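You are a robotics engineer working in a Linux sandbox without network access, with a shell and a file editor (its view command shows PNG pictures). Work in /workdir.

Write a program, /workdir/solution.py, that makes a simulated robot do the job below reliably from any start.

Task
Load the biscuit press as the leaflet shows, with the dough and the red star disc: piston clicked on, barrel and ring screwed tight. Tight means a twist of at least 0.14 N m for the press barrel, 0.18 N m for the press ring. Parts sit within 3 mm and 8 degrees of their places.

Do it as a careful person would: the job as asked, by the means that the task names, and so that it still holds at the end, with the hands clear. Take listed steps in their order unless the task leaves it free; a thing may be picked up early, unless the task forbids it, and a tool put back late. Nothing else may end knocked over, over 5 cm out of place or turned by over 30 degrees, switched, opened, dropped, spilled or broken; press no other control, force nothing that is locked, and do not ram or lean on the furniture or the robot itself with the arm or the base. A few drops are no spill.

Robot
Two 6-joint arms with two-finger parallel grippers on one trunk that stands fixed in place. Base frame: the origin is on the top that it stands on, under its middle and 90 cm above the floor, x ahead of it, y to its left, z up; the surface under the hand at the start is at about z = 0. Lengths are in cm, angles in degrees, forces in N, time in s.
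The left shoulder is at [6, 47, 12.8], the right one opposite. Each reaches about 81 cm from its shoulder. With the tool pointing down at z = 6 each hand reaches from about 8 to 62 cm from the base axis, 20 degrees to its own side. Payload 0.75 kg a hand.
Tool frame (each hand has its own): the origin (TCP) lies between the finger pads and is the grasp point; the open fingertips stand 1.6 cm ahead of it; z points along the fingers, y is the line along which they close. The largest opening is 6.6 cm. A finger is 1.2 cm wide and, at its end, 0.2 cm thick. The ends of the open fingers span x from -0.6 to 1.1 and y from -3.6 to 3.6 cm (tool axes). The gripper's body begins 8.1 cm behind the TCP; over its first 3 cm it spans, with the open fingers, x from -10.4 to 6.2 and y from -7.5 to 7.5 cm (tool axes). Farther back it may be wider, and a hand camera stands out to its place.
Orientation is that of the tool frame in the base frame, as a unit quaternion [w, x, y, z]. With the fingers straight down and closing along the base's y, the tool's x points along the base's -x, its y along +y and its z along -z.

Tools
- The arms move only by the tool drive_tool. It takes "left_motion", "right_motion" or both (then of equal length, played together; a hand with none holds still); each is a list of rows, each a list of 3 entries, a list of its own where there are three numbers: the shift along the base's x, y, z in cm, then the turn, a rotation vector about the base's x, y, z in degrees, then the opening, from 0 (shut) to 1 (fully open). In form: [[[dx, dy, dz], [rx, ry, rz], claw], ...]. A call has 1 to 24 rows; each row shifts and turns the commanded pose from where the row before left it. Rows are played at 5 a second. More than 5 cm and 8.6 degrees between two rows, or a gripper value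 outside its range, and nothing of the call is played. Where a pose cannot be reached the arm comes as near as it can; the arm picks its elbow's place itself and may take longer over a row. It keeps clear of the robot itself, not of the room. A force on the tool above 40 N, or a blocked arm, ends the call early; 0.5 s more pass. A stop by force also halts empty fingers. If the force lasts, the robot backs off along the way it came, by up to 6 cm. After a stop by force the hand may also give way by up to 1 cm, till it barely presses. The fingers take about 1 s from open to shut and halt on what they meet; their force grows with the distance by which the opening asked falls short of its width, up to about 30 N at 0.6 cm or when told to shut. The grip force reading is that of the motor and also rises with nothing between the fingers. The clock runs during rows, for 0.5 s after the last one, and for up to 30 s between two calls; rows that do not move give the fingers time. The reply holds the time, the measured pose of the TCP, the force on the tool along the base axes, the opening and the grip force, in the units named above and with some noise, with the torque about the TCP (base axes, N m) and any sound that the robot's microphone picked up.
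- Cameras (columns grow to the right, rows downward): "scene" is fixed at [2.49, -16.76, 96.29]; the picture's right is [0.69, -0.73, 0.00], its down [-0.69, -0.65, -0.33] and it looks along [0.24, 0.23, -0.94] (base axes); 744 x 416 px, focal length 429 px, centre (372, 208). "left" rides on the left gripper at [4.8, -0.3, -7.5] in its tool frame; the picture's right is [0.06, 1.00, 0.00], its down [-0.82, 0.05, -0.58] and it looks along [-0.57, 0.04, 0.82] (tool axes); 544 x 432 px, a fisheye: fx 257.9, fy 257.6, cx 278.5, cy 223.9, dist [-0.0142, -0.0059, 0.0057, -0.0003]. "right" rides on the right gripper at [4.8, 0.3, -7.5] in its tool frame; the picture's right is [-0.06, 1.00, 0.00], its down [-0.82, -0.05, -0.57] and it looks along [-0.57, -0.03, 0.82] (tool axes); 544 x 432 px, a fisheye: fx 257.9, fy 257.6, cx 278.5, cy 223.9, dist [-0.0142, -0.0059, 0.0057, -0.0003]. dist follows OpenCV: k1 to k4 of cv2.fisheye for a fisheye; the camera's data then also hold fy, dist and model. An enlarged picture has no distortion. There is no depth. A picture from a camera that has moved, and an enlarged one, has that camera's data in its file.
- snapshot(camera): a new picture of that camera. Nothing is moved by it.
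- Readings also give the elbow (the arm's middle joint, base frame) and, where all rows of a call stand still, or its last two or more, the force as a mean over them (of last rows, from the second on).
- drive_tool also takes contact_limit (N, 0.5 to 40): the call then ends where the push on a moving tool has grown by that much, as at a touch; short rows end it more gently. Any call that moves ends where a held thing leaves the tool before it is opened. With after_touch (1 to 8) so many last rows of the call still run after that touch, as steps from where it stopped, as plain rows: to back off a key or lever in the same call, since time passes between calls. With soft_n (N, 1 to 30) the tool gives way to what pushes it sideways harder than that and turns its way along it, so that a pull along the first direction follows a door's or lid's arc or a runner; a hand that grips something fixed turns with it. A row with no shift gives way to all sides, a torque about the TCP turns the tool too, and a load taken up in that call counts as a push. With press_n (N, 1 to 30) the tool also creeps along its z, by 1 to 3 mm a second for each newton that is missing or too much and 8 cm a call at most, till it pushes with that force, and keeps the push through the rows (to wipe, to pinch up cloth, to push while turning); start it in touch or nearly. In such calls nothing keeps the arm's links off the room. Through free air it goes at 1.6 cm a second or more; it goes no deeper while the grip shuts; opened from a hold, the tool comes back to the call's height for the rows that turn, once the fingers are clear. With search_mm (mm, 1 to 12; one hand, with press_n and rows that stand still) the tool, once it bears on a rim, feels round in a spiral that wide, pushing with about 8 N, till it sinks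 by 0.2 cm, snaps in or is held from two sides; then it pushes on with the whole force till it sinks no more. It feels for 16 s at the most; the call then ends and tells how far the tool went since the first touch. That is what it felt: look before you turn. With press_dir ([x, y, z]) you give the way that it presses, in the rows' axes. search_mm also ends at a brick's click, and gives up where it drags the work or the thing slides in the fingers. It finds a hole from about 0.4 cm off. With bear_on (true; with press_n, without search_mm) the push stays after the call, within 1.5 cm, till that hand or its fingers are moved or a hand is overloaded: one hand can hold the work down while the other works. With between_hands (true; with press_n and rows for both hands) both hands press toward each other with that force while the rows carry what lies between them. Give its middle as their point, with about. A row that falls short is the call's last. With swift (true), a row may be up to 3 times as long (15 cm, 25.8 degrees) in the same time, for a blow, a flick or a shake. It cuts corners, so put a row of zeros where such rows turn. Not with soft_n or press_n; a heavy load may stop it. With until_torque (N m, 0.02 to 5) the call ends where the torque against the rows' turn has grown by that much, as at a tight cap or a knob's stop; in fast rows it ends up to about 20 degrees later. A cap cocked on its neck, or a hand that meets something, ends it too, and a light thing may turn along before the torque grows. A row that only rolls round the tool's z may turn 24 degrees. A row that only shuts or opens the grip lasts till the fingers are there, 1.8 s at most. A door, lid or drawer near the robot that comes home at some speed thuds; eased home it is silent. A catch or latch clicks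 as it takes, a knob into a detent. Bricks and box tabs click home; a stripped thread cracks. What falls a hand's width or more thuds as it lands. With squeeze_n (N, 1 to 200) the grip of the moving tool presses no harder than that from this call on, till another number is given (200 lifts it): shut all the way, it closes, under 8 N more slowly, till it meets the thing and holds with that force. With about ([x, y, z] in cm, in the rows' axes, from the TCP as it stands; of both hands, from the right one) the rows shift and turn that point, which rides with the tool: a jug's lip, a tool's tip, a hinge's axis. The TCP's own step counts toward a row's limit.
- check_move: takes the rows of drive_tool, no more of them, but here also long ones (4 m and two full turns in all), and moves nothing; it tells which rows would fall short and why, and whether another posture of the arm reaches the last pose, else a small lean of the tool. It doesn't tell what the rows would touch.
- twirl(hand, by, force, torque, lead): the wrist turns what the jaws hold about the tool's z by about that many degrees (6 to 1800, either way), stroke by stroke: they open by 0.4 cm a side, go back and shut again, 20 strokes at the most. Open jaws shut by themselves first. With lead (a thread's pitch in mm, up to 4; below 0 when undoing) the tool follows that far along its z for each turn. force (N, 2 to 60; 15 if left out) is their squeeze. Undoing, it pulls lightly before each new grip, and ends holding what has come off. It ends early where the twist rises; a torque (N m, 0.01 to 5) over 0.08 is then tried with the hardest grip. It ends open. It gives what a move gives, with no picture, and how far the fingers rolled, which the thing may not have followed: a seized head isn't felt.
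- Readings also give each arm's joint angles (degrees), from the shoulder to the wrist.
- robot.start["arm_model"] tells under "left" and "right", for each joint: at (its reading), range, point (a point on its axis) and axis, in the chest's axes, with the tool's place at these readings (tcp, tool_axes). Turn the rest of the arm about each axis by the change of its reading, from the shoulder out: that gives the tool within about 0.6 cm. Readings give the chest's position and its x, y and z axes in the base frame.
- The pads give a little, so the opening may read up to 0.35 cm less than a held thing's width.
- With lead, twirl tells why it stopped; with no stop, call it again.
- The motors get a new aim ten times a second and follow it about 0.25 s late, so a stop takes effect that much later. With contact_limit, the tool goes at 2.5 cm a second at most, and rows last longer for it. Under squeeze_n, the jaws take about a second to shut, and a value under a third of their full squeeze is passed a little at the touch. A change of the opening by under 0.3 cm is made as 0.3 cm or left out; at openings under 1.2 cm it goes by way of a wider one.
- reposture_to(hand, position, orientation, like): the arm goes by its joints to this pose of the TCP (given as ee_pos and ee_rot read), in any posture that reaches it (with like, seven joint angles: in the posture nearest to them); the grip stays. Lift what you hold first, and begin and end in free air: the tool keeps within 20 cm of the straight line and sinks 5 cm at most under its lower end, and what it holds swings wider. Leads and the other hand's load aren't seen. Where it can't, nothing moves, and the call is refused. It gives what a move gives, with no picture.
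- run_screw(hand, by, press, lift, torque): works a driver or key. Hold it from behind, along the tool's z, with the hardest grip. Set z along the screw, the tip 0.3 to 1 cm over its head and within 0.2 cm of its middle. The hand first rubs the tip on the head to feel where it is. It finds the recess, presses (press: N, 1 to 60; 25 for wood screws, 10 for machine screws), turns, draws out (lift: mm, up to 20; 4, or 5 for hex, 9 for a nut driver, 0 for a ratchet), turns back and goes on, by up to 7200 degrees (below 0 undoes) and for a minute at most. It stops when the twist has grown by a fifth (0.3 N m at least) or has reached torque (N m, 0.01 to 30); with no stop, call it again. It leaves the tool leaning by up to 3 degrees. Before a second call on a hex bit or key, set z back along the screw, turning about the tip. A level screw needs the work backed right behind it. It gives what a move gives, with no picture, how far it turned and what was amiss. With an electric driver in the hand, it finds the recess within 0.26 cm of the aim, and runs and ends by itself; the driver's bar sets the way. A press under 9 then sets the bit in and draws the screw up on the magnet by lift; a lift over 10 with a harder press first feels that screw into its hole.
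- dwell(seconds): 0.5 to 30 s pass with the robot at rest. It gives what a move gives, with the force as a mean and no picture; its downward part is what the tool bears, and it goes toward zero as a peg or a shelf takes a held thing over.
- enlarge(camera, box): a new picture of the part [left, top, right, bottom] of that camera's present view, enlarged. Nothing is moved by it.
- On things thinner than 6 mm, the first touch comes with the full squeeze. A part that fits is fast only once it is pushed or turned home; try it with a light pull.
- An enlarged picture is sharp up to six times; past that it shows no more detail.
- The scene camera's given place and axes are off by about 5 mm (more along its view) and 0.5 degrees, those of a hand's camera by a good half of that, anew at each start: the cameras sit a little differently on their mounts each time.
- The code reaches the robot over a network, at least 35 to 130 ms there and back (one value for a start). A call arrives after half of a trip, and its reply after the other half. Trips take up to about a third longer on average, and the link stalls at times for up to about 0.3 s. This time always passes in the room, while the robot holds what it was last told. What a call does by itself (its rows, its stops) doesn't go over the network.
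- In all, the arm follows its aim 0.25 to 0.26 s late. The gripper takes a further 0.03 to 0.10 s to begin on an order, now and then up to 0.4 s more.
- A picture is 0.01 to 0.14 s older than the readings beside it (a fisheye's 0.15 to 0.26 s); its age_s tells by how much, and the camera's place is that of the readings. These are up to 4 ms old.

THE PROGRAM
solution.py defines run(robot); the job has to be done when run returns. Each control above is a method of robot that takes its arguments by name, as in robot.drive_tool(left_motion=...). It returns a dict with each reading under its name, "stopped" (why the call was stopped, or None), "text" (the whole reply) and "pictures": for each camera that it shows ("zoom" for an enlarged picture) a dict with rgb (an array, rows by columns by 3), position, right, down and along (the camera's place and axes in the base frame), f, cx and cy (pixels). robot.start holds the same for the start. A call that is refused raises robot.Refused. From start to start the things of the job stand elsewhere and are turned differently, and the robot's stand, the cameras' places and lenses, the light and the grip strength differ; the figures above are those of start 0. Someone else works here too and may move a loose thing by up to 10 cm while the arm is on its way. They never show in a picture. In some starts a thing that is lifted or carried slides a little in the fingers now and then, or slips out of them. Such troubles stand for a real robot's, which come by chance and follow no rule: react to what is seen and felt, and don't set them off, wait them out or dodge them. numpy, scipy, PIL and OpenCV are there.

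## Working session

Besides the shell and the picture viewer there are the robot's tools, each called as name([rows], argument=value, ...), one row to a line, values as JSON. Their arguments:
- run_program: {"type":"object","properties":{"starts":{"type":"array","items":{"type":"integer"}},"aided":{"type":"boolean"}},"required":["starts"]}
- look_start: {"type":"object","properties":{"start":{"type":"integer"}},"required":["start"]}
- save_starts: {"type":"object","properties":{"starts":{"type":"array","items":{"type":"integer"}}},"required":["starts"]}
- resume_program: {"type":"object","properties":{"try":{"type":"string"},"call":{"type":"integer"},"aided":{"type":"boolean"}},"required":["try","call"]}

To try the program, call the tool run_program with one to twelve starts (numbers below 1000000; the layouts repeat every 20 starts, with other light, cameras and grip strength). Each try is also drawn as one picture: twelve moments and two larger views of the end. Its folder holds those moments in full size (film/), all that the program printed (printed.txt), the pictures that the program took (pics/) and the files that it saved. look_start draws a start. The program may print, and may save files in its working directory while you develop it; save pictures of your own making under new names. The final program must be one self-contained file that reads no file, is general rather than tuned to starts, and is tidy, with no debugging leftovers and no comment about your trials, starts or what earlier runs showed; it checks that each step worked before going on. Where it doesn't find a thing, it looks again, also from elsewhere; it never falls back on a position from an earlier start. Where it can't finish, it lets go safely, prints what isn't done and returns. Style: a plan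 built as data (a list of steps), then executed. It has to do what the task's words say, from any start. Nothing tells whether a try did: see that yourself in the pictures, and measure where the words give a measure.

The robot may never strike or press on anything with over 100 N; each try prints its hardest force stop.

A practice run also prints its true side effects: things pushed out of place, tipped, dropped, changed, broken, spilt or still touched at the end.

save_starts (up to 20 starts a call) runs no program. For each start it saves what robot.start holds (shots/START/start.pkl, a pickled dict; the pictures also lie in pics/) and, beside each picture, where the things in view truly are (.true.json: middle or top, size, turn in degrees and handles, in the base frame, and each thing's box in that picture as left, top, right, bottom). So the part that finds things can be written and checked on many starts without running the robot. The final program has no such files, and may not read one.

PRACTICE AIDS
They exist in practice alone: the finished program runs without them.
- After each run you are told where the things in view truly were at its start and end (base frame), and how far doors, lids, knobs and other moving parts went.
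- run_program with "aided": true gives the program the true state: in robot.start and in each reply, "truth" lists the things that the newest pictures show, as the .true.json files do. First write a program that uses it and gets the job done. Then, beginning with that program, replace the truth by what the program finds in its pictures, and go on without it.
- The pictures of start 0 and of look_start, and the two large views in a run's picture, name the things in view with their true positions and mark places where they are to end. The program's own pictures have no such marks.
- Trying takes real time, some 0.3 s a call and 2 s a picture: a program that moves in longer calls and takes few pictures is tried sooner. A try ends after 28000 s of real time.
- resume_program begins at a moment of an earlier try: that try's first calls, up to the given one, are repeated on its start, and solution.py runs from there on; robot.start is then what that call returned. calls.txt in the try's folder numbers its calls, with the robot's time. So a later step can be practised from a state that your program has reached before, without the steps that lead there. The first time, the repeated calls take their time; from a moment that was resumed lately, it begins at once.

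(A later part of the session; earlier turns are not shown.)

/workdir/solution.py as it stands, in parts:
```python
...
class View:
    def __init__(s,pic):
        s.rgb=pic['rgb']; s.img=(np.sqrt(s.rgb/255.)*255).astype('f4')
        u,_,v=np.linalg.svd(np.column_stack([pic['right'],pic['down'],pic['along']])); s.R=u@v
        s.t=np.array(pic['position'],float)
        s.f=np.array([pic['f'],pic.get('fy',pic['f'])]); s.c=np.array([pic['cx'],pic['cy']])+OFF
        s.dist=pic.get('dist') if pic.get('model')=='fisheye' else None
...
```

View /workdir/pics/m.png

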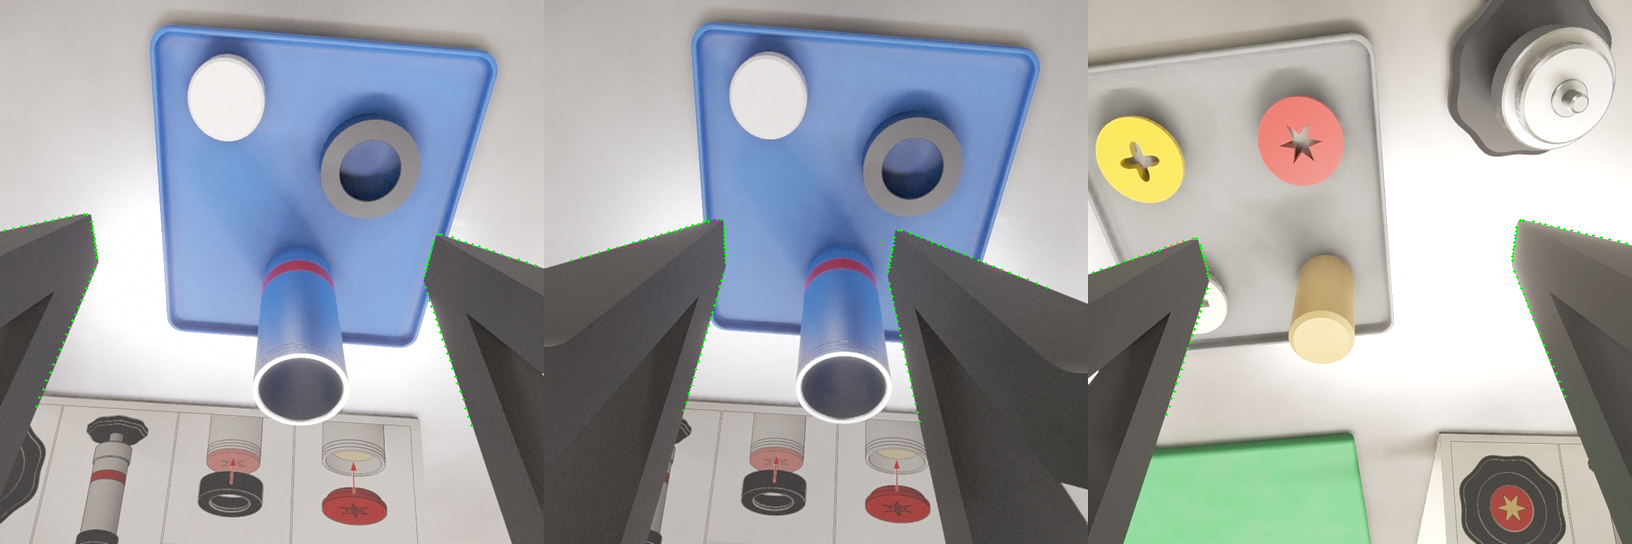

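```bash
cd /workdir
mkdir -p src exp
cat > src/a_geometry.py <<'E'
from collections import namedtuple

import cv2
import numpy as np
from scipy.ndimage import gaussian_filter1d, maximum_filter
from scipy.spatial.transform import Rotation

# Lengths are in cm, angles in degrees, forces in N and twists in N m.

UP = np.array([0.0, 0.0, 1.0])
TOOL_DOWN = np.diag([-1.0, 1.0, -1.0])


class Trouble(Exception):
    """A step did not come out as it should."""


# ---------------------------------------------------------------- geometry

def unit(v):
    return v / np.maximum(np.linalg.norm(v, axis=-1, keepdims=True), 1e-12)


def length(v):
    return float(np.linalg.norm(v))


def turn(vector):
    return Rotation.from_rotvec(vector, degrees=True).as_matrix()


def turn_vector(matrix):
    return Rotation.from_matrix(matrix).as_rotvec(degrees=True)


def swing(a, b):
    """The shortest turn that takes direction a to direction b, as a vector."""
    normal = np.cross(a, b)
    return unit(normal) * np.degrees(np.arctan2(length(normal), a @ b))


def wrap(angle):
    return (angle + 180.0) % 360.0 - 180.0


class Pose:
    """A position p and a rotation matrix R."""

    def __init__(self, p, R=None):
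        self.p = np.array(p, float)
        self.R = np.eye(3) if R is None else R

    @property
    def axis(self):
        return self.R[:, 2]

    def __mul__(self, other):
        return Pose(self.p + self.R @ other.p, self.R @ other.R)

    def inverse(self):
        return Pose(-self.R.T @ self.p, self.R.T)

    def outward(self, points):
        return self.p + points @ self.R.T

    def inward(self, points):
        return (points - self.p) @ self.R

    def at(self, height):
        return self.p + height * self.axis

    def shifted(self, shift):
        return Pose(self.p + shift, self.R)

    def turned(self, vector, pivot):
        R = turn(vector)
        return Pose(pivot + R @ (self.p - pivot), R @ self.R)

    def twist_to(self, other):
        return np.r_[other.p - self.p, turn_vector(other.R @ self.R.T)]


def tilt_of(pose):
    return length(swing(pose.axis, UP))


def hand_rotation(yaw, lean=0.0):
    """Fingers down, turned by yaw; lean tips the hand's body towards its camera's side."""
    return turn(yaw * UP) @ TOOL_DOWN @ turn([0.0, -lean, 0.0])


# ------------------------------------------------------------------ shapes

class Round:
    """A turned part, with z along its axis from its foot.

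    solids: (inner radius, outer radius, z from, z to); rings: sharp edges (radius, z);
    walls: cylinders (radius, z from, z to) whose silhouettes show.
    """

    def __init__(self, solids, rings, walls):
        self.solids, self.rings, self.walls = solids, rings, walls
        self.height = max(s[3] for s in solids)
        self.radius = max(s[1] for s in solids)
        self.middle = float(np.mean([z for _, z in rings]))

    def under(self, other, z):
        """This part with another one set on it at height z."""
        return Round(self.solids + [(a, b, lo + z, hi + z) for a, b, lo, hi in other.solids],
                     self.rings + [(r, h + z) for r, h in other.rings],
                     self.walls + [(r, lo + z, hi + z) for r, lo, hi in other.walls])

    def outline(self, eye, spacing):
        """Points on the edges that may show from eye, and the edges' directions there."""
        distance, bearing = np.hypot(eye[0], eye[1]), np.arctan2(eye[1], eye[0])
        points, tangents = [], []
        for r, z in self.rings:
            n = int(np.clip(2 * np.pi * r / spacing, 10, 140))
            a = bearing + (np.arange(n) + 0.5) * 2 * np.pi / n
            points.append(np.c_[r * np.cos(a), r * np.sin(a), np.full(n, z)])
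            tangents.append(np.c_[-np.sin(a), np.cos(a), np.zeros(n)])
        for r, lo, hi in self.walls:
            if distance > 1.05 * r:
                n = int(np.clip((hi - lo) * distance / length(eye - lo * UP) / spacing, 1, 60))
                z = lo + (np.arange(n) + 0.5) * (hi - lo) / n
                for a in bearing + np.array([1, -1]) * np.arccos(r / distance):
                    points.append(np.c_[np.full(n, r * np.cos(a)), np.full(n, r * np.sin(a)), z])
                    tangents.append(np.tile(UP, (n, 1)))
        points, tangents = np.vstack(points), np.vstack(tangents)
        shown = ~self.hides(points, eye)
        return points[shown], tangents[shown]

    def hides(self, points, eye, margin=-0.012):
        """Which points the part hides from eye (all in the part's frame)."""
        d = eye - points
        dz = np.where(np.abs(d[:, 2]) < 1e-6, 1e-6, d[:, 2])
        a = (d[:, :2] ** 2).sum(1) + 1e-12
        b = (points[:, :2] * d[:, :2]).sum(1)
        c = (points[:, :2] ** 2).sum(1)
        hidden = np.zeros(len(points), bool)
        for inner, outer, z0, z1 in self.solids:
            t0, t1 = (z0 - margin - points[:, 2]) / dz, (z1 + margin - points[:, 2]) / dz
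            lo, hi = np.maximum(np.minimum(t0, t1), 0), np.minimum(np.maximum(t0, t1), 1)
            nearest, first, last = (a * t * t + 2 * b * t + c for t in (np.clip(-b / a, lo, hi), lo, hi))
            through = np.maximum(first, last) > ((inner - margin) ** 2 if inner else -1)
            hidden |= (lo < hi) & (nearest < (outer + margin) ** 2) & through
        return hidden


class Fingers:
    """The two wedge-shaped fingers at an opening, in the tool frame."""

    TIP, NEAR, FAR, THICK = 1.59, 0.83, -0.17, 0.16
    NEAR_SLOPE, FAR_SLOPE, OUTER_SLOPE, INNER_SLOPE = 0.19, 0.36, 0.46, 0.10
    middle = TIP

    def __init__(self, opening):
        self.half = opening / 2 - 0.01

    def outline(self, eye, spacing):
        points, tangents = [], []
        for side in (1, -1):
            edges = [((self.NEAR, self.half + self.THICK), (self.NEAR_SLOPE, self.OUTER_SLOPE, -1), 3.0),
                     ((self.FAR, self.half), (-self.FAR_SLOPE, self.INNER_SLOPE, -1), 3.0),
                     ((self.FAR, self.half), (1, 0, 0), self.NEAR - self.FAR - 0.1)]
            for corner, way, span in edges:
                mirror = np.array([1, side, 1])
                s = np.arange(0.1, span, spacing)[:, None]
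                points.append((np.r_[corner, self.TIP] + s * np.array(way)) * mirror)
                tangents.append(np.tile(unit(np.array(way) * mirror), (len(s), 1)))
        return np.vstack(points), np.vstack(tangents)

    def hides(self, points, eye, margin=0.05):
        hidden = np.zeros(len(points), bool)
        for side in (1, -1):
            normals = np.array([[0, 0, 1], [0, 0, -1], [1, 0, self.NEAR_SLOPE], [-1, 0, self.FAR_SLOPE],
                                [0, side, self.OUTER_SLOPE], [0, -side, -self.INNER_SLOPE]])
            limits = np.array([0, self.TIP + 6.5, self.NEAR, -self.FAR, self.half + self.THICK, -self.half])
            room = limits + margin - (points - self.TIP * UP) @ normals.T
            rate = (eye - points) @ normals.T
            t = room / np.where(np.abs(rate) < 1e-9, 1e-9, rate)
            hidden |= np.where(rate < 0, t, 0).max(1).clip(0) < np.where(rate >= 0, t, 1).min(1).clip(None, 1)
        return hidden


SHAPES = {
    "head": Round([(0, 4.3, 0, 1.4), (0, 0.9, 1.4, 3.7), (0, 2.7, 3.7, 5.9), (0, 2.6, 5.8, 6.0),
                   (0, 2.14, 5.9, 7.05), (0, 1.99, 7.0, 7.2), (0, 0.8, 7.1, 7.38), (0, 0.4, 7.3, 8.6),
                   (0, 0.3, 8.5, 8.7)],
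                  [(2.7, 3.7), (2.7, 5.9), (2.6, 6.01), (2.14, 7.05), (1.985, 7.21), (0.8, 7.39),
                   (0.4, 8.6), (0.3, 8.7)],
                  [(2.695, 3.7, 5.9), (2.14, 6.1, 7.05), (0.4, 7.4, 8.6)]),
    "piston": Round([(0, 2.1, 0, 1.65), (0, 1.95, 1.6, 1.8)],
                    [(2.1, 0.01), (2.1, 1.65), (1.95, 1.8)], [(2.1, 0, 1.65)]),
    "barrel": Round([(2.2, 2.5, 0, 11.9), (2.26, 2.5, 11.8, 12)],
                    [(2.5, 0), (2.5, 2.0), (2.5, 3.4), (2.5, 12), (2.2, 11.9), (2.26, 12)], [(2.5, 0, 12)]),
    "dough": Round([(0, 2.0, 0.3, 7.5), (0, 1.7, 0, 7.8)],
                   [(2.0, 0.3), (2.0, 7.5), (1.7, 7.8)], [(2.0, 0.3, 7.5)]),
    "disc": Round([(0, 2.48, 0.6, 1.0), (0, 2.1, 0, 0.7)], [(2.48, 1.0), (2.48, 0.6)], [(2.48, 0.6, 1.0)]),
    "ring": Round([(2.55, 2.9, 0, 1.8), (1.8, 2.9, 1.4, 1.8)],
                  [(2.9, 0.02), (2.9, 1.8), (1.805, 1.8), (1.805, 1.4)], [(2.9, 0, 1.8)]),
}


E
cat > src/b_vision.py <<'E'
# ------------------------------------------------------------------ vision

class Camera:
    """A lens (pinhole or fisheye) at a pose."""

    def __init__(self, picture, pose=None):
        u, _, v = np.linalg.svd(np.column_stack([picture["right"], picture["down"], picture["along"]]))
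        self.pose = pose or Pose(picture["position"], u @ v)
        self.f = np.array([picture["f"], picture.get("fy", picture["f"])])
        self.centre = np.array([picture["cx"], picture["cy"]]) - 0.5
        self.dist = picture["dist"] if picture.get("model") == "fisheye" else None
        self.rgb = picture["rgb"]
        self.size = np.array(self.rgb.shape[1::-1])
        self.tones = np.sqrt(self.rgb * np.float32(255))

    def pixels(self, points):
        q = self.pose.inward(points)
        if self.dist is None:
            return q[..., :2] / np.maximum(q[..., 2:], 1e-3) * self.f + self.centre
        r = np.maximum(np.hypot(q[..., 0], q[..., 1]), 1e-9)
        angle = np.arctan2(r, q[..., 2])
        bent = angle * np.polyval(np.r_[self.dist[::-1], 1.0], angle ** 2)
        return q[..., :2] * (bent / r)[..., None] * self.f + self.centre

    def inside(self, pixels, border=3):
        ok = ((pixels > border) & (pixels < self.size - 1 - border)).all(-1)
        if self.dist is not None:
            ok &= np.linalg.norm(pixels - self.centre, axis=-1) < 1.03 * self.f[0]
        return ok

    def sample(self, image, pixels):
        x, y = (np.float32(pixels[..., k]) for k in (0, 1))
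        return cv2.remap(image, x, y, cv2.INTER_LINEAR, borderMode=cv2.BORDER_REPLICATE)


Fit = namedtuple("Fit", "pose match seen covariance")


def shown_edges(camera, shape, pose, blockers, gap):
    """Edge points of a shape that show in the picture, their pixels and the edge normals there."""
    eye = camera.pose.p
    spacing = gap * length(pose.at(shape.middle) - eye) / camera.f[0]
    points, tangents = shape.outline(pose.inward(eye), spacing)
    points, tangents = pose.outward(points), tangents @ pose.R.T
    shown = camera.inside(camera.pixels(points))
    for other, place in blockers:
        shown &= ~other.hides(place.inward(points), place.inward(eye), 0.04)
    pixels = camera.pixels(points[shown])
    along = unit(camera.pixels(points[shown] + 1e-3 * tangents[shown]) - pixels)
    return points[shown], pixels, along[:, ::-1] * [1, -1], float(shown.mean())


def edge_peaks(camera, pixels, normals, reach):
    """The colour steps across each edge point: their offsets in pixels and their weights."""
    s = np.arange(-reach - 3, reach + 3.01, 0.5)
    along = normals[:, ::-1] * [-1, 1]
    profile = sum(camera.sample(camera.tones, (pixels + k * along)[:, None] + s[:, None] * normals[:, None])
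                  for k in (-1.5, 0, 1.5)) / 3
    slope = 2 * np.linalg.norm(gaussian_filter1d(profile, 1.6, axis=1, order=1), axis=2)
    before, here, after = slope[:, :-2], slope[:, 1:-1], slope[:, 2:]
    strength = np.where((here > before) & (here >= after) & (np.abs(s[1:-1]) < reach), here, 0)
    offset = s[1:-1] + 0.25 * (before - after) / np.minimum(before - 2 * here + after, -1e-6)
    best = np.argsort(-strength, axis=1)[:, :6]
    strength = np.take_along_axis(strength, best, 1)
    return np.where(strength > 0, np.take_along_axis(offset, best, 1), 0), strength ** 2 / (strength ** 2 + 25)


def fit_edges(camera, shape, guess, spread, blockers=(), widths=(8, 5, 3, 1.5, 1, 1)):
    """Moves a shape from its guessed pose till its edges lie on the picture's.

    spread: how far it may be off in its three shifts and three turns.
    """
    stiffness = np.diag(np.asarray(spread, float) ** -2)
    pose, total = guess, np.zeros(6)
    for width in widths:
        points, pixels, normals, seen = shown_edges(camera, shape, pose, blockers, max(5, width))
        if len(points) < 12:
            return Fit(guess, 0.0, 0.0, np.linalg.inv(stiffness))
        pivot = pose.at(shape.middle)
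        moves = list(np.eye(3)) + [np.radians(np.cross(e, points - pivot)) for e in np.eye(3)]
        rates = np.stack([((camera.pixels(points + 1e-3 * m) - pixels) * normals).sum(1) * 1e3 for m in moves], 1)
        offsets, weights = edge_peaks(camera, pixels, normals, int(2.5 * width + 2))
        step = np.zeros(6)
        for _ in range(8):
            errors = offsets - (rates @ step)[:, None]
            votes = weights * np.exp(-0.5 * (errors / width) ** 2)
            support = votes.sum(1)
            trust = support / (support + 0.3) / (2 * width) ** 2
            information = rates.T @ (rates * trust[:, None]) + stiffness
            pull = rates.T @ (trust * (votes * errors).sum(1) / (support + 1e-9))
            step += np.linalg.solve(information, pull - stiffness @ (total + step))
        total += step
        pose = pose.turned(step[3:], pivot).shifted(step[:3])
    return Fit(pose, float(votes.max(1).mean()), seen, np.linalg.inv(information))


def likely_shifts(camera, shape, guess, blockers, reach, count):
    """Shifts across the view, within reach, at which the shape's edges meet many of the picture's."""
    scale = length(guess.at(shape.middle) - camera.pose.p) / camera.f[0]
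    coarse = max(1.0, 0.1 / scale)
    _, pixels, normals, _ = shown_edges(camera, shape, guess, blockers, 2 * coarse)
    if len(pixels) < 12:
        return [np.zeros(3)]
    small = cv2.GaussianBlur(cv2.resize(camera.tones, None, fx=1 / coarse, fy=1 / coarse,
                                        interpolation=cv2.INTER_AREA), (0, 0), 0.8)
    gy, gx = np.gradient(small, axis=(0, 1))
    tensor = np.stack([(gx * gx).sum(2), (gx * gy).sum(2), (gy * gy).sum(2)], -1)
    n = int(reach / scale / coarse) + 1
    tensor = np.pad(tensor, ((n + 1, n + 1), (n + 1, n + 1), (0, 0)))
    score = np.zeros((2 * n + 1, 2 * n + 1), np.float32)
    for (u, v), (nx, ny) in zip(np.round((pixels + 0.5) / coarse + 0.5).astype(int), normals):
        window = tensor[v:v + 2 * n + 1, u:u + 2 * n + 1]
        across = window @ np.float32([nx * nx, 2 * nx * ny, ny * ny])
        score += across ** 2 / (window[..., 0] + window[..., 2] + 16) ** 2
    score = cv2.GaussianBlur(score, (0, 0), 0.8)
    rows, columns = np.nonzero(score == maximum_filter(score, 5))
    order = np.argsort(-score[rows, columns])[:count]
    anchor = guess.at(shape.middle)
    rates = np.stack([(camera.pixels(anchor + 1e-3 * e) - camera.pixels(anchor)) * 1e3 for e in np.eye(3)], 1)
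    return [np.linalg.pinv(rates) @ (np.array([columns[k] - n, rows[k] - n]) * coarse) for k in order]


def find_shape(camera, shape, guess, reach, spread, blockers=()):
    """The best fit of a shape within reach of a guessed pose."""
    starts = [np.zeros(3)] + likely_shifts(camera, shape, guess, blockers, reach, 2)
    fits = [fit_edges(camera, shape, guess.shifted(s), spread, blockers, widths)
            for s in starts for widths in ((12, 8, 5, 3, 1.5, 1, 1), (4, 3, 2, 1, 1))]
    return max(fits, key=lambda f: f.match * min(1.0, 0.7 + f.seen))


E
cat > src/c_arm.py <<'E'
# ----------------------------------------------------------- the estimates

class Estimates:
    """A Kalman filter for what is off in each arm and its camera, and for where the parts stand."""

    def __init__(self):
        self.values, self.covariance, self.slots = np.zeros(0), np.zeros((0, 0)), {}

    def __getitem__(self, name):
        return self.values[self.slots[name]]

    def reset(self, name, values, spread):
        if name not in self.slots:
            self.slots[name] = len(self.values) + np.arange(len(values))
            self.values = np.r_[self.values, values]
            self.covariance = np.pad(self.covariance, (0, len(values)))
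        slot = self.slots[name]
        self.values[slot] = values
        self.covariance[slot, :] = self.covariance[:, slot] = 0
        self.loosen(name, spread)

    def loosen(self, name, spread):
        slot = self.slots[name]
        self.covariance[slot, slot] += np.square(spread)

    def update(self, misfit, noise, gate=np.inf):
        """Makes misfit() small. Beyond the gate nothing changes; tells if the measurement was taken."""
        before = self.values.copy()
        for attempt in range(3):
            now = misfit()
            rates = np.zeros((len(now), len(before)))
            for k in range(len(before)):
                self.values[k] += 1e-4
                rates[:, k] = (misfit() - now) * 1e4
                self.values[k] -= 1e-4
            expected = rates @ self.covariance @ rates.T + noise
            if attempt == 0 and now @ np.linalg.solve(expected, now) > gate ** 2:
                return False
            gain = np.linalg.solve(expected, rates @ self.covariance).T
            self.values = before - gain @ (now - rates @ (self.values - before))
        self.covariance = self.covariance - gain @ expected @ gain.T
        return True


# ------------------------------------------------------------------ an arm

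class Arm:
    """One arm with its gripper and camera. Poses are true ones, as far as the estimates tell."""

    JOINTS = [0, 1, 3, 4, 5, 6]
    SLACK = np.array([0.25, 0.45, 0.25, 0.5, 0.25, 0.25])
    WIDEST = 6.6

    def __init__(self, cell, side):
        self.cell, self.side, self.estimates = cell, side, cell.estimates
        model = cell.robot.start["arm_model"][side]
        chest = np.array(cell.robot.start["chest position"])
        self.zero = np.array(model["at"])[self.JOINTS]
        self.ranges = np.array(model["range"])[self.JOINTS]
        self.points = np.array(model["point"])[self.JOINTS] + chest
        self.axes = unit(np.array(model["axis"])[self.JOINTS])
        self.home = self.read_pose()
        self.lens = cell.robot.start["pictures"][side]
        self.mount = self.home.inverse() * Camera(self.lens).pose
        self.estimates.reset(side + " joints", np.zeros(6), [1.0, 0.7, 0.7, 2.0, 2.0, 2.5])
        self.estimates.reset(side + " base", np.zeros(3), [0.4, 0.4, 0.4])
        self.estimates.reset(side + " mount", np.zeros(6), [0.3, 0.3, 0.4, 0.25, 0.25, 0.25])
        self.looked_from = self.joints()
        self.lead = np.zeros(6)
        self.claw = 1.0
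        self.held = None

    # readings

    def reading(self, name):
        return self.cell.readings[f"{self.side}_{name}"]

    def read_pose(self):
        w, x, y, z = self.reading("ee_rot")
        return Pose(self.reading("ee_pos"), Rotation.from_quat([x, y, z, w]).as_matrix())

    def joints(self):
        return np.array(self.reading("joint angles"))[self.JOINTS]

    @property
    def opening(self):
        return self.reading("grip_width")

    # kinematics

    def chain(self, joints):
        """The joints' points and axes, and the tool's pose, at these readings."""
        link, points, axes = Pose(np.zeros(3)), [], []
        for point, axis, angle in zip(self.points, self.axes, joints - self.zero):
            points.append(link.outward(point))
            axes.append(link.R @ axis)
            link = link.turned(axes[-1] * angle, points[-1])
        return np.array(points), np.array(axes), link * self.home

    def jacobian(self, joints):
        points, axes, tool = self.chain(joints)
        return np.vstack([np.radians(np.cross(axes, tool.p - points)).T, axes.T])

    def corrected(self, read, chain):
        for point, axis, error in list(zip(chain[0], chain[1], self.estimates[self.side + " joints"]))[::-1]:
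            read = read.turned(axis * error, point)
        return read.shifted(self.estimates[self.side + " base"])

    def pose(self):
        return self.corrected(self.read_pose(), self.chain(self.joints()))

    def true_mount(self):
        error = self.estimates[self.side + " mount"]
        return Pose(self.mount.p + error[:3], turn(error[3:]) @ self.mount.R)

    # looking

    def photograph(self, centre=None, radius=None):
        """A picture, enlarged round a sphere if one is given, and a function for the tool's pose in it."""
        robot = self.cell.robot
        if centre is None:
            picture = robot.snapshot(camera=self.side)["pictures"][self.side]
        else:
            lens = Camera(self.lens, self.pose() * self.true_mount())
            half = max(46.0, lens.f[0] * np.arcsin(min(0.8, radius / length(centre - lens.pose.p))))
            middle = np.clip(lens.pixels(centre), half, lens.size - half)
            box = [float(v) for v in np.r_[middle - half, middle + half]]
            picture = robot.enlarge(camera=self.side, box=box)["pictures"]["zoom"]
        camera = Camera(picture)
        read, chain = camera.pose * self.mount.inverse(), self.chain(self.joints())
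        travel = np.abs(self.joints() - self.looked_from)
        self.estimates.loosen(self.side + " joints", 0.01 + 0.003 * np.minimum(travel, 40))
        self.looked_from = self.joints()
        camera.pose = self.corrected(read, chain) * self.true_mount()
        return camera, lambda: self.corrected(read, chain)

    def calibrate_mount(self):
        """Finds how the camera sits on the hand from where the open fingers show."""
        camera, tool = self.photograph(self.pose().at(0.5), 4.6)
        fingers = Fingers(self.opening)
        fit = find_shape(camera, fingers, tool(), 0.8, [0.4, 0.4, 0.5, 0.25, 0.25, 0.25])
        self.cell.trace("fingers", camera, fingers, fit)
        if fit.match < 0.5:
            return False
        seen = camera.pose.inverse() * fit.pose
        tips = np.array([[0.3, y, Fingers.TIP] for y in (-3.3, 3.3)])
        return self.estimates.update(lambda: ((self.true_mount() * seen).outward(tips) - tips).ravel(),
                                     0.025 ** 2 * np.eye(6), gate=6)

    # moving

    def drive(self, rows, **options):
        before = self.joints()
        reply = self.cell.call("drive_tool", **{self.side + "_motion": rows}, **options)
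        asked = np.sum([np.r_[shift, vector] for shift, vector, _ in rows], axis=0)
        moved = self.joints() - before
        if length(asked[:3]) < 3 and length(asked[3:]) < 6:
            lead = self.lead + np.linalg.solve(self.jacobian(before + moved / 2), asked) - moved
        else:
            lead = np.where(np.abs(moved) > 1, np.sign(moved) * self.SLACK, self.lead)
        self.lead = np.zeros(6) if reply["stopped"] else np.clip(lead, -self.SLACK, self.SLACK)
        return reply

    def row(self, twist=np.zeros(6)):
        return [[float(v) for v in twist[:3]], [float(v) for v in twist[3:]], self.claw]

    def play(self, rows, **options):
        for first in range(0, len(rows), 24):
            reply = self.drive(rows[first:first + 24], **options)
            if reply["stopped"]:
                break
        return reply

    def path(self, start, goal, joints, speed):
        """Eased poses from start to goal; the wrist rolls the way that keeps it within its range."""
        tip = swing(start.axis, goal.axis)
        roll = turn_vector((turn(tip) @ start.R).T @ goal.R)[2]
        bearings = [np.degrees(np.arctan2(*(pose.p - self.points[0])[1::-1])) for pose in (start, goal)]
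        sense = np.sign(self.axes[5] @ self.home.axis)
        final = joints[5] + sense * (roll + wrap(bearings[1] - bearings[0]))
        roll += sense * (wrap(final) - final)
        shift = goal.p - start.p
        count = int(np.ceil(max(length(shift) / speed, (length(tip) + abs(roll)) / 5.2, 1e-6)))
        share = np.linspace(0, 1, count + 1)
        share = share * share * (3 - 2 * share)
        return [Pose(start.p + s * shift, turn(s * tip) @ start.R @ turn(s * roll * UP)) for s in share]

    def move(self, *goals, speed=2.5, **options):
        """Goes through poses in straight lines, to within a few millimetres."""
        poses, joints = [self.pose()], self.joints()
        for goal in goals:
            poses += self.path(poses[-1], goal, joints, speed)[1:]
        return self.play([self.row(a.twist_to(b)) for a, b in zip(poses, poses[1:])] + [self.row()], **options)

    def nudge(self, goal, **options):
        """A short step to a pose that allows for the slack in each joint."""
        jacobian = self.jacobian(self.joints())
        need = np.linalg.solve(jacobian, self.pose().twist_to(goal))
        step = need + np.where(np.abs(need) > 0.05, np.sign(need) * self.SLACK - self.lead, 0)
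        twist = jacobian @ step
        count = int(np.ceil(max(length(twist[:3]) / 0.4, length(twist[3:]) / 2, 1)))
        return self.play([self.row(twist / count)] * count, **options)

    def settle(self, goal, within=0.05, tries=8):
        for _ in range(tries):
            error = self.pose().twist_to(goal)
            self.cell.trace("settle", error)
            if length(error[:2]) < within and abs(error[2]) < 2 * within and length(error[3:]) < 12 * within:
                return True
            self.nudge(goal)
        return False

    def set_opening(self, opening, **options):
        self.claw = float(np.clip(opening / self.WIDEST, 0, 1))
        return self.drive([self.row()] * 3, **options)


E
cat > exp/cell0.py <<'E'
import pickle, time
np.set_printoptions(precision=2,suppress=True,linewidth=200)
def overlay(camera,shape,fit,blockers=()):
    im=camera.tones.astype('u1').copy()
    _,px,n,_=shown_edges(camera,shape,fit.pose,blockers,7)
    if len(px):
        o,w=edge_peaks(camera,px,n,4); k=(w*np.exp(-.5*o**2)).max(1)
        for q,kk in zip(px,k): cv2.circle(im,tuple(np.round(q).astype(int)),1,(0,255,0) if kk>.3 else (255,0,255),-1)
    return im
class Cell:
    def __init__(self,robot):
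        self.robot=robot; self.readings=robot.start; self.estimates=Estimates(); self.n=0; self.calls=0; self.verbose=False
        self.left,self.right=Arm(self,'left'),Arm(self,'right')
        self.T={t['name']:t for t in robot.start.get('truth',[])}
    def call(self,name,**k):
        r=getattr(self.robot,name)(**k); self.readings=r
        if r['stopped']: print('   STOP',name,r['stopped'])
        extra=[l for l in r['text'].split('\n') if not l.startswith(('left','right','chest','time','truth'))]
        if extra: print('   TEXT',extra)
        return r
    def trace(self,tag,*a):
        if tag=='settle':
            if self.verbose: print('      settle',a[0])
            return
        camera,shape,fit=a[:3]; self.n+=1
        cv2.imwrite(f'o{self.n:03d}_{tag}.jpg',overlay(camera,shape,fit,*a[3:])[...,::-1])
        print(f'   [{self.n}]',tag,'p',fit.pose.p,'tilt',np.degrees(fit.pose.axis[:2]),'match %.2f seen %.2f'%(fit.match,fit.seen))
    def truth(self,*names):
        r=self.robot.snapshot(camera='scene')
        for t in r.get('truth',[]):
            if any(n in t['name'] for n in names) and 'tray' not in t['name']: print('   TRUTH',t['name'],t['centre'],'yaw',t['yaw'],'tilt',t['tilt'],t['foot_top_z'])
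    def show(self,a,t=''):
        p=a.pose(); print(t,'t',self.readings['time'],p.p,'lean',np.degrees(-p.axis[:2]),'F',a.reading('ft_force'),'T',a.reading('torque'),'w',a.opening,a.reading('grip_force'))
    def blockers(self,arm,tool):
        b=[(Fingers(arm.opening),tool)]
        if arm.held: b.append((SHAPES[arm.held[0]],tool*arm.held[1]))
        return b
    def observe(self,arm,name,shape=None,reach=1.0,tilt=3,rad=None):
        shape=shape or SHAPES[name]; E=self.estimates
        guess=Pose(E[name])
        camera,tool=arm.photograph(guess.at(shape.height/2),rad or np.hypot(shape.radius,shape.height/2)+reach*.7)
        b=self.blockers(arm,tool())
        fit=find_shape(camera,shape,guess,reach,[reach,reach,max(.3,reach/2),tilt,tilt,1],b)
        self.trace(name,camera,shape,fit,b)
        if fit.match<.45: return None
        seen=camera.pose.inverse()*fit.pose
        def misfit():
            p=tool()*arm.true_mount()*seen
            return np.r_[p.at(shape.middle)-E[name]-shape.middle*UP,swing(UP,p.axis)[:2]]
        noise=fit.covariance[:5,:5]+np.diag([.015,.015,.03,.15,.15])**2
        m=misfit(); ok=E.update(misfit,noise,gate=5)
        print('      misfit',m,'sd',np.sqrt(np.diag(noise)),ok,'->',E[name])
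        return fit
    def in_hand(self,arm,reach=.5):
        name,grasp=arm.held; shape=SHAPES[name]; guess=arm.pose()*grasp
        camera,tool=arm.photograph(guess.at(shape.height-min(1.5,shape.height/2)),shape.radius+1.3)
        b=[(Fingers(arm.opening),tool())]
        fit=find_shape(camera,shape,tool()*grasp,reach,[reach,reach,reach,4,4,1],b)
        self.trace('held_'+name,camera,shape,fit,b)
        g=tool().inverse()*fit.pose
        print('      in hand: top',g.at(shape.height),'foot',g.p,'axis',np.degrees(g.axis[:2]))
        if fit.match>.45: arm.held=(name,g)
        return fit
TN={'piston':'press piston','ring':'press ring','barrel':'press barrel','head':'biscuit press head','disc':'star disc','dough':'dough roll'}
def seed(c):
    for n,t in TN.items():
        t=c.T[t]; c.estimates.reset(n,np.array([*t['centre'][:2],t['foot_top_z'][0]]),[.5,.5,.02 if n=='head' else .3])
E
cat > exp/e1.py <<'E'
def run(robot):
    c=Cell(robot); seed(c); L,R=c.left,c.right; E=c.estimates
    for a in(L,R): print(a.calibrate_mount(),E[a.side+' mount'])
    L.move(Pose([20,28,26],hand_rotation(0)))
    h=E['head'].copy(); yaw=20
    for d in([-1,-3,20],[0,0,13]):
        R.move(Pose(h+d,hand_rotation(yaw))); c.observe(R,'head',reach=1.5)
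    h=E['head'].copy()
    c.verbose=True
    R.settle(Pose(h+[0,0,9],hand_rotation(yaw)))
    c.observe(R,'head',reach=.5); h=E['head'].copy()
    R.move(Pose(h+[0,0,6.2],hand_rotation(yaw)),speed=1); R.settle(Pose(h+[0,0,5.6],hand_rotation(yaw)))
    c.show(R,'before')
    R.set_opening(0); c.show(R,'closed')
    R.held=('head',R.pose().inverse()*Pose(h)); c.in_hand(R)
    R.move(R.pose().shifted([0,0,2]),speed=.7); c.show(R,'lifted'); c.in_hand(R); c.truth('head')
    goal=Pose([16,1,0])
    def over(z): 
        p=R.pose(); b=p*R.held[1]; return p.turned(swing(b.axis,UP),b.p).shifted(goal.p+[0,0,z]-b.p)
    R.move(over(2),speed=1.5); c.in_hand(R); R.settle(over(.8),within=.1)
    for i in range(8):
        R.drive([R.row(np.array([0,0,-.2,0,0,0]))]); c.show(R,'down'); print((R.pose()*R.held[1]).p)
    c.truth('head')
    R.set_opening(6.6); R.held=None; c.show(R,'open'); R.move(R.pose().shifted([0,0,7]),speed=1); c.truth('head')
    E.reset('head',goal.p,[.3,.3,.02]); c.observe(R,'head')
    for a in(L,R): print(E[a.side+' joints'],E[a.side+' base'],E[a.side+' mount'])
E
cat > build.sh <<'E'
#!/bin/bash
cd /workdir; cat src/a_*.py src/b_*.py src/c_*.py "$@" > solution.py; python3 -m py_compile solution.py
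E
chmod +x build.sh; ./build.sh exp/cell0.py exp/e1.py
cat > last.sh <<'E'
#!/bin/bash
cd /workdir; n=$(ls runs | sort | tail -1 | cut -d_ -f1); for d in runs/${n}_*; do echo "== $d"; cut -c1-${1:-220} $d/printed.txt; done
E
chmod +x last.sh
```

```text
(no output)
```

run_program(starts=[15], aided=true)

```text
start 15: the program ran to its end; ended at 46 s after 47 calls; force stops 0; side effects: none; picture: runs/008_start15/film.png
truly, at the start (base frame, cm): biscuit press head middle [30.5, -8.6, 4.4], turned 70.0 degrees; dough roll middle [36.0, -23.2, 4.3], turned -90.0 degrees; star disc middle [26.0, -23.2, 1.9], turned -90.0 degrees; press piston middle [29.3, 10.4, 1.3], turned -109.0 degrees; press barrel middle [38.2, 14.1, 6.4], turned -91.0 degrees; press ring middle [28.3, 18.8, 1.3], turned -91.0 degrees; bar disc middle [36.0, -32.8, 1.9], turned -90.0 degrees; press disc tray middle [31.0, -28.0, 0.7], turned -90.0 degrees; flower disc middle [26.0, -32.8, 1.9], turned -90.0 degrees; press parts tray middle [33.2, 14.2, 0.6], turned -91.0 degrees; biscuit press leaflet middle [59.5, 1.3, 13.3], turned -81.0 degrees; chopping board middle [65.0, -42.0, 0.7], turned 90.0 degrees
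truly, at the end (base frame, cm): biscuit press head middle [16.0, 1.4, 4.4], turned 70.0 degrees; dough roll middle [36.0, -23.2, 4.3], turned -90.0 degrees; star disc middle [26.0, -23.2, 1.9], turned -90.0 degrees; press piston middle [29.3, 10.4, 1.3], turned -109.0 degrees; press barrel middle [38.2, 14.1, 6.4], turned -91.0 degrees; press ring middle [28.3, 18.8, 1.3], turned -91.0 degrees; press parts tray middle [33.2, 14.2, 0.6], turned -91.0 degrees; press disc tray middle [31.0, -28.0, 0.7], turned -90.0 degrees; flower disc middle [26.0, -32.8, 1.9], turned -90.0 degrees; bar disc middle [36.0, -32.8, 1.9], turned -90.0 degrees; biscuit press leaflet middle [59.5, 1.3, 13.3], turned -81.0 degrees
5
   [6] held_head p [30.56 -8.28  0.03] tilt [0.17 0.14] match 0.83 seen 1.00
      in hand: top [-0.03  0.07 -2.98] foot [-0.02 -0.05  5.72] axis [-0.07  0.79]
lifted t 27.4 [30.49 -8.37  6.84] lean [0.97 0.12] F [1.3, 2.2, -12.0] T [0.26, -0.13, -0.02] w 5.32 27.8
   [7] held_head p [30.43 -8.49  1.15] tilt [0.7  0.88] match 0.82 seen 1.00
      in hand: top [-0.03  0.07 -2.97] foot [-0.01 -0.05  5.73] axis [-0.1  0.8]
   TRUTH biscuit press head [30.4, -8.6, 5.5] yaw 70.0 tilt 1 [1.1, 10.0]
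   [8] held_head p [16.07  0.95  3.46] tilt [-0.53 -0.74] match 0.82 seen 1.00
      in hand: top [-0.02  0.07 -2.98] foot [-0.03 -0.04  5.71] axis [0.07 0.71]
      settle [ 0.01  0.06 -2.62 -0.7   0.51 -0.  ]
      settle [-0.16 -0.21 -0.23 -0.8  -0.16  0.03]
      settle [-0.15  0.    0.06 -0.3   0.29 -0.1 ]
      settle [ 0.23  0.08  0.21  0.25 -0.09  0.14]
      settle [ 0.07  0.07  0.02  0.21 -0.56  0.24]
down t 37.1 [15.93  0.91  6.51] lean [ 0.85 -0.44] F [-1.2, -6.4, -5.5] T [-0.12, 0.08, 0.0] w 5.32 28.0
[15.89  0.93  0.79]
down t 37.9 [15.95  0.99  6.49] lean [ 0.76 -0.57] F [-0.6, -2.8, -3.5] T [-0.32, 0.09, -0.04] w 5.32 28.0
[15.92  1.02  0.77]
down t 38.6 [15.98  1.09  6.49] lean [ 0.71 -0.93] F [-0.7, -0.4, -1.6] T [-0.29, 0.07, -0.02] w 5.32 28.0
[15.95  1.16  0.78]
down t 39.4 [16.    1.2   6.45] lean [ 0.66 -1.29] F [0.1, 5.4, -0.1] T [-0.31, 0.08, -0.03] w 5.32 27.7
[15.97  1.3   0.73]
down t 40.2 [16.    1.24  6.42] lean [ 0.57 -1.42] F [-0.3, 0.9, 0.5] T [-0.3, 0.07, -0.02] w 5.32 27.6
[15.99  1.36  0.7 ]
down t 40.9 [16.03  1.24  6.33] lean [ 0.47 -1.55] F [1.1, 2.3, 1.1] T [-0.31, 0.07, -0.01] w 5.32 27.8
[16.02  1.37  0.61]
down t 41.7 [16.04  1.28  6.19] lean [ 0.49 -1.66] F [0.2, 1.3, 0.8] T [-0.29, 0.06, -0.04] w 5.32 27.1
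[16.03  1.42  0.48]
down t 42.5 [16.04  1.28  6.04] lean [ 0.49 -1.66] F [0.1, 1.6, 1.3] T [-0.31, 0.08, 0.01] w 5.32 28.0
[16.03  1.42  0.33]
   TRUTH biscuit press head [16.0, 1.3, 4.8] yaw 70.0 tilt 1 [0.3, 9.3]
open t 43.9 [16.04  1.28  6.01] lean [ 0.49 -1.66] F [0.3, -2.8, 1.1] T [-0.04, -0.01, 0.0] w 6.6 0.0
   TRUTH biscuit press head [16.0, 1.4, 4.4] yaw 70.0 tilt 0 [0.0, 8.7]
   [9] head p [15.98  1.37 -0.09] tilt [0.   0.14] match 0.87 seen 1.00
      misfit [-0.02  0.39 -0.09 -0.14  0.  ] sd [0.02 0.02 0.04 0.27 0.27] True -> [16.    1.17 -0.01]
[0. 0. 0. 0. 0. 0.] [0. 0. 0.] [ 0.21 -0.26  0.51  0.05  0.04 -0.07]
[-0.12 -0.43  0.07  2.38 -1.63  2.44] [-0.03 -0.29 -0.03] [ 0.48  0.22  0.19 -0.09  0.06  0.07]
```

```bash
cd /workdir; ./last.sh
```

```text
== runs/008_start15
   [1] fingers p [28.92  3.02 26.2 ] tilt [-0.3   0.88] match 0.95 seen 0.95
True [ 0.21 -0.26  0.51  0.05  0.04 -0.07]
   [2] fingers p [ 33.58 -25.65  23.64] tilt [-0.56 -0.35] match 0.96 seen 0.98
True [ 0.48  0.23  0.19 -0.04  0.06  0.05]
   [3] head p [ 31.16 -10.11  -0.33] tilt [-1.1   2.86] match 0.86 seen 1.00
      misfit [ 0.53 -1.17 -0.34 -2.86 -1.1 ] sd [0.02 0.02 0.04 0.26 0.26] True -> [30.51 -8.45  0.  ]
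   [4] head p [30.63 -8.53 -0.  ] tilt [0.05 0.24] match 0.86 seen 1.00
      misfit [ 0.13 -0.05 -0.   -0.24  0.05] sd [0.02 0.02 0.04 0.29 0.28] True -> [30.57 -8.42  0.  ]
      settle [ 0.04 -0.09 -4.2  -0.52  0.34  2.15]
      settle [-0.13  0.22 -0.05  0.12  0.2   1.13]
      settle [ 0.18 -0.06  0.21 -0.27 -0.77  0.1 ]
      settle [ 0.1   0.13  0.19  0.27 -0.55 -0.03]
      settle [ 0.04  0.1   0.17  0.52 -0.05 -0.04]
      settle [ 0.02 -0.06  0.13 -0.33 -0.44  0.45]
      settle [-0.02  0.04  0.06  0.38  0.04 -0.27]
   [5] head p [30.58 -8.43  0.02] tilt [0.02 0.16] match 0.86 seen 1.00
      misfit [ 0.02  0.    0.02 -0.16  0.02] sd [0.02 0.02 0.03 0.26 0.26] True -> [30.58 -8.4  -0.  ]
      settle [-0.16 -0.33 -2.08 -1.19  0.98 -0.27]
      settle [ 0.02  0.09  0.1  -0.45 -0.22  0.43]
      settle [ 0.07  0.23  0.4   0.49 -0.28  0.18]
      settle [ 0.05  0.11  0.24  0.56 -0.04 -0.42]
      settle [ 0.1  -0.19  0.09 -0.41 -0.45  0.17]
      settle [-0.14 -0.07  0.06 -0.07  0.18  0.16]
      settle [ 0.07 -0.02  0.02 -0.19 -0.42  0.3 ]
      settle [ 0.25 -0.05  0.03  0.38  0.26 -0.76]
before t 24.3 [30.47 -8.26  5.7 ] lean [ 0.35 -0.43] F [-2.0, -1.2, -6.0] T [-0.18, -0.02, 0.11] w 6.6 0.0
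closed t 25.8 [30.58 -8.28  5.74] lean [ 0.48 -0.53] F [-2.4, -4.9, -1.3] T [0.19, -0.27, 0.05] w 5.32 27.5
   [6] held_head p [30.56 -8.28  0.03] tilt [0.17 0.14] match 0.83 seen 1.00
      in hand: top [-0.03  0.07 -2.98] foot [-0.02 -0.05  5.72] axis [-0.07  0.79]
lifted t 27.4 [30.49 -8.37  6.84] lean [0.97 0.12] F [1.3, 2.2, -12.0] T [0.26, -0.13, -0.02] w 5.32 27.8
   [7] held_head p [30.43 -8.49  1.15] tilt [0.7  0.88] match 0.82 seen 1.00
      in hand: top [-0.03  0.07 -2.97] foot [-0.01 -0.05  5.73] axis [-0.1  0.8]
   TRUTH biscuit press head [30.4, -8.6, 5.5] yaw 70.0 tilt 1 [1.1, 10.0]
   [8] held_head p [16.07  0.95  3.46] tilt [-0.53 -0.74] match 0.82 seen 1.00
      in hand: top [-0.02  0.07 -2.98] foot [-0.03 -0.04  5.71] axis [0.07 0.71]
      settle [ 0.01  0.06 -2.62 -0.7   0.51 -0.  ]
      settle [-0.16 -0.21 -0.23 -0.8  -0.16  0.03]
      settle [-0.15  0.    0.06 -0.3   0.29 -0.1 ]
      settle [ 0.23  0.08  0.21  0.25 -0.09  0.14]
      settle [ 0.07  0.07  0.02  0.21 -0.56  0.24]
down t 37.1 [15.93  0.91  6.51] lean [ 0.85 -0.44] F [-1.2, -6.4, -5.5] T [-0.12, 0.08, 0.0] w 5.32 28.0
[15.89  0.93  0.79]
down t 37.9 [15.95  0.99  6.49] lean [ 0.76 -0.57] F [-0.6, -2.8, -3.5] T [-0.32, 0.09, -0.04] w 5.32 28.0
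[15.92  1.02  0.77]
down t 38.6 [15.98  1.09  6.49] lean [ 0.71 -0.93] F [-0.7, -0.4, -1.6] T [-0.29, 0.07, -0.02] w 5.32 28.0
[15.95  1.16  0.78]
down t 39.4 [16.    1.2   6.45] lean [ 0.66 -1.29] F [0.1, 5.4, -0.1] T [-0.31, 0.08, -0.03] w 5.32 27.7
[15.97  1.3   0.73]
down t 40.2 [16.    1.24  6.42] lean [ 0.57 -1.42] F [-0.3, 0.9, 0.5] T [-0.3, 0.07, -0.02] w 5.32 27.6
[15.99  1.36  0.7 ]
down t 40.9 [16.03  1.24  6.33] lean [ 0.47 -1.55] F [1.1, 2.3, 1.1] T [-0.31, 0.07, -0.01] w 5.32 27.8
[16.02  1.37  0.61]
down t 41.7 [16.04  1.28  6.19] lean [ 0.49 -1.66] F [0.2, 1.3, 0.8] T [-0.29, 0.06, -0.04] w 5.32 27.1
[16.03  1.42  0.48]
down t 42.5 [16.04  1.28  6.04] lean [ 0.49 -1.66] F [0.1, 1.6, 1.3] T [-0.31, 0.08, 0.01] w 5.32 28.0
[16.03  1.42  0.33]
   TRUTH biscuit press head [16.0, 1.3, 4.8] yaw 70.0 tilt 1 [0.3, 9.3]
open t 43.9 [16.04  1.28  6.01] lean [ 0.49 -1.66] F [0.3, -2.8, 1.1] T [-0.04, -0.01, 0.0] w 6.6 0.0
   TRUTH biscuit press head [16.0, 1.4, 4.4] yaw 70.0 tilt 0 [0.0, 8.7]
   [9] head p [15.98  1.37 -0.09] tilt [0.   0.14] match 0.87 seen 1.00
      misfit [-0.02  0.39 -0.09 -0.14  0.  ] sd [0.02 0.02 0.04 0.27 0.27] True -> [16.    1.17 -0.01]
[0. 0. 0. 0. 0. 0.] [0. 0. 0.] [ 0.21 -0.26  0.51  0.05  0.04 -0.07]
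[-0.12 -0.43  0.07  2.38 -1.63  2.44] [-0.03 -0.29 -0.03] [ 0.48  0.22  0.19 -0.09  0.06  0.07]
```

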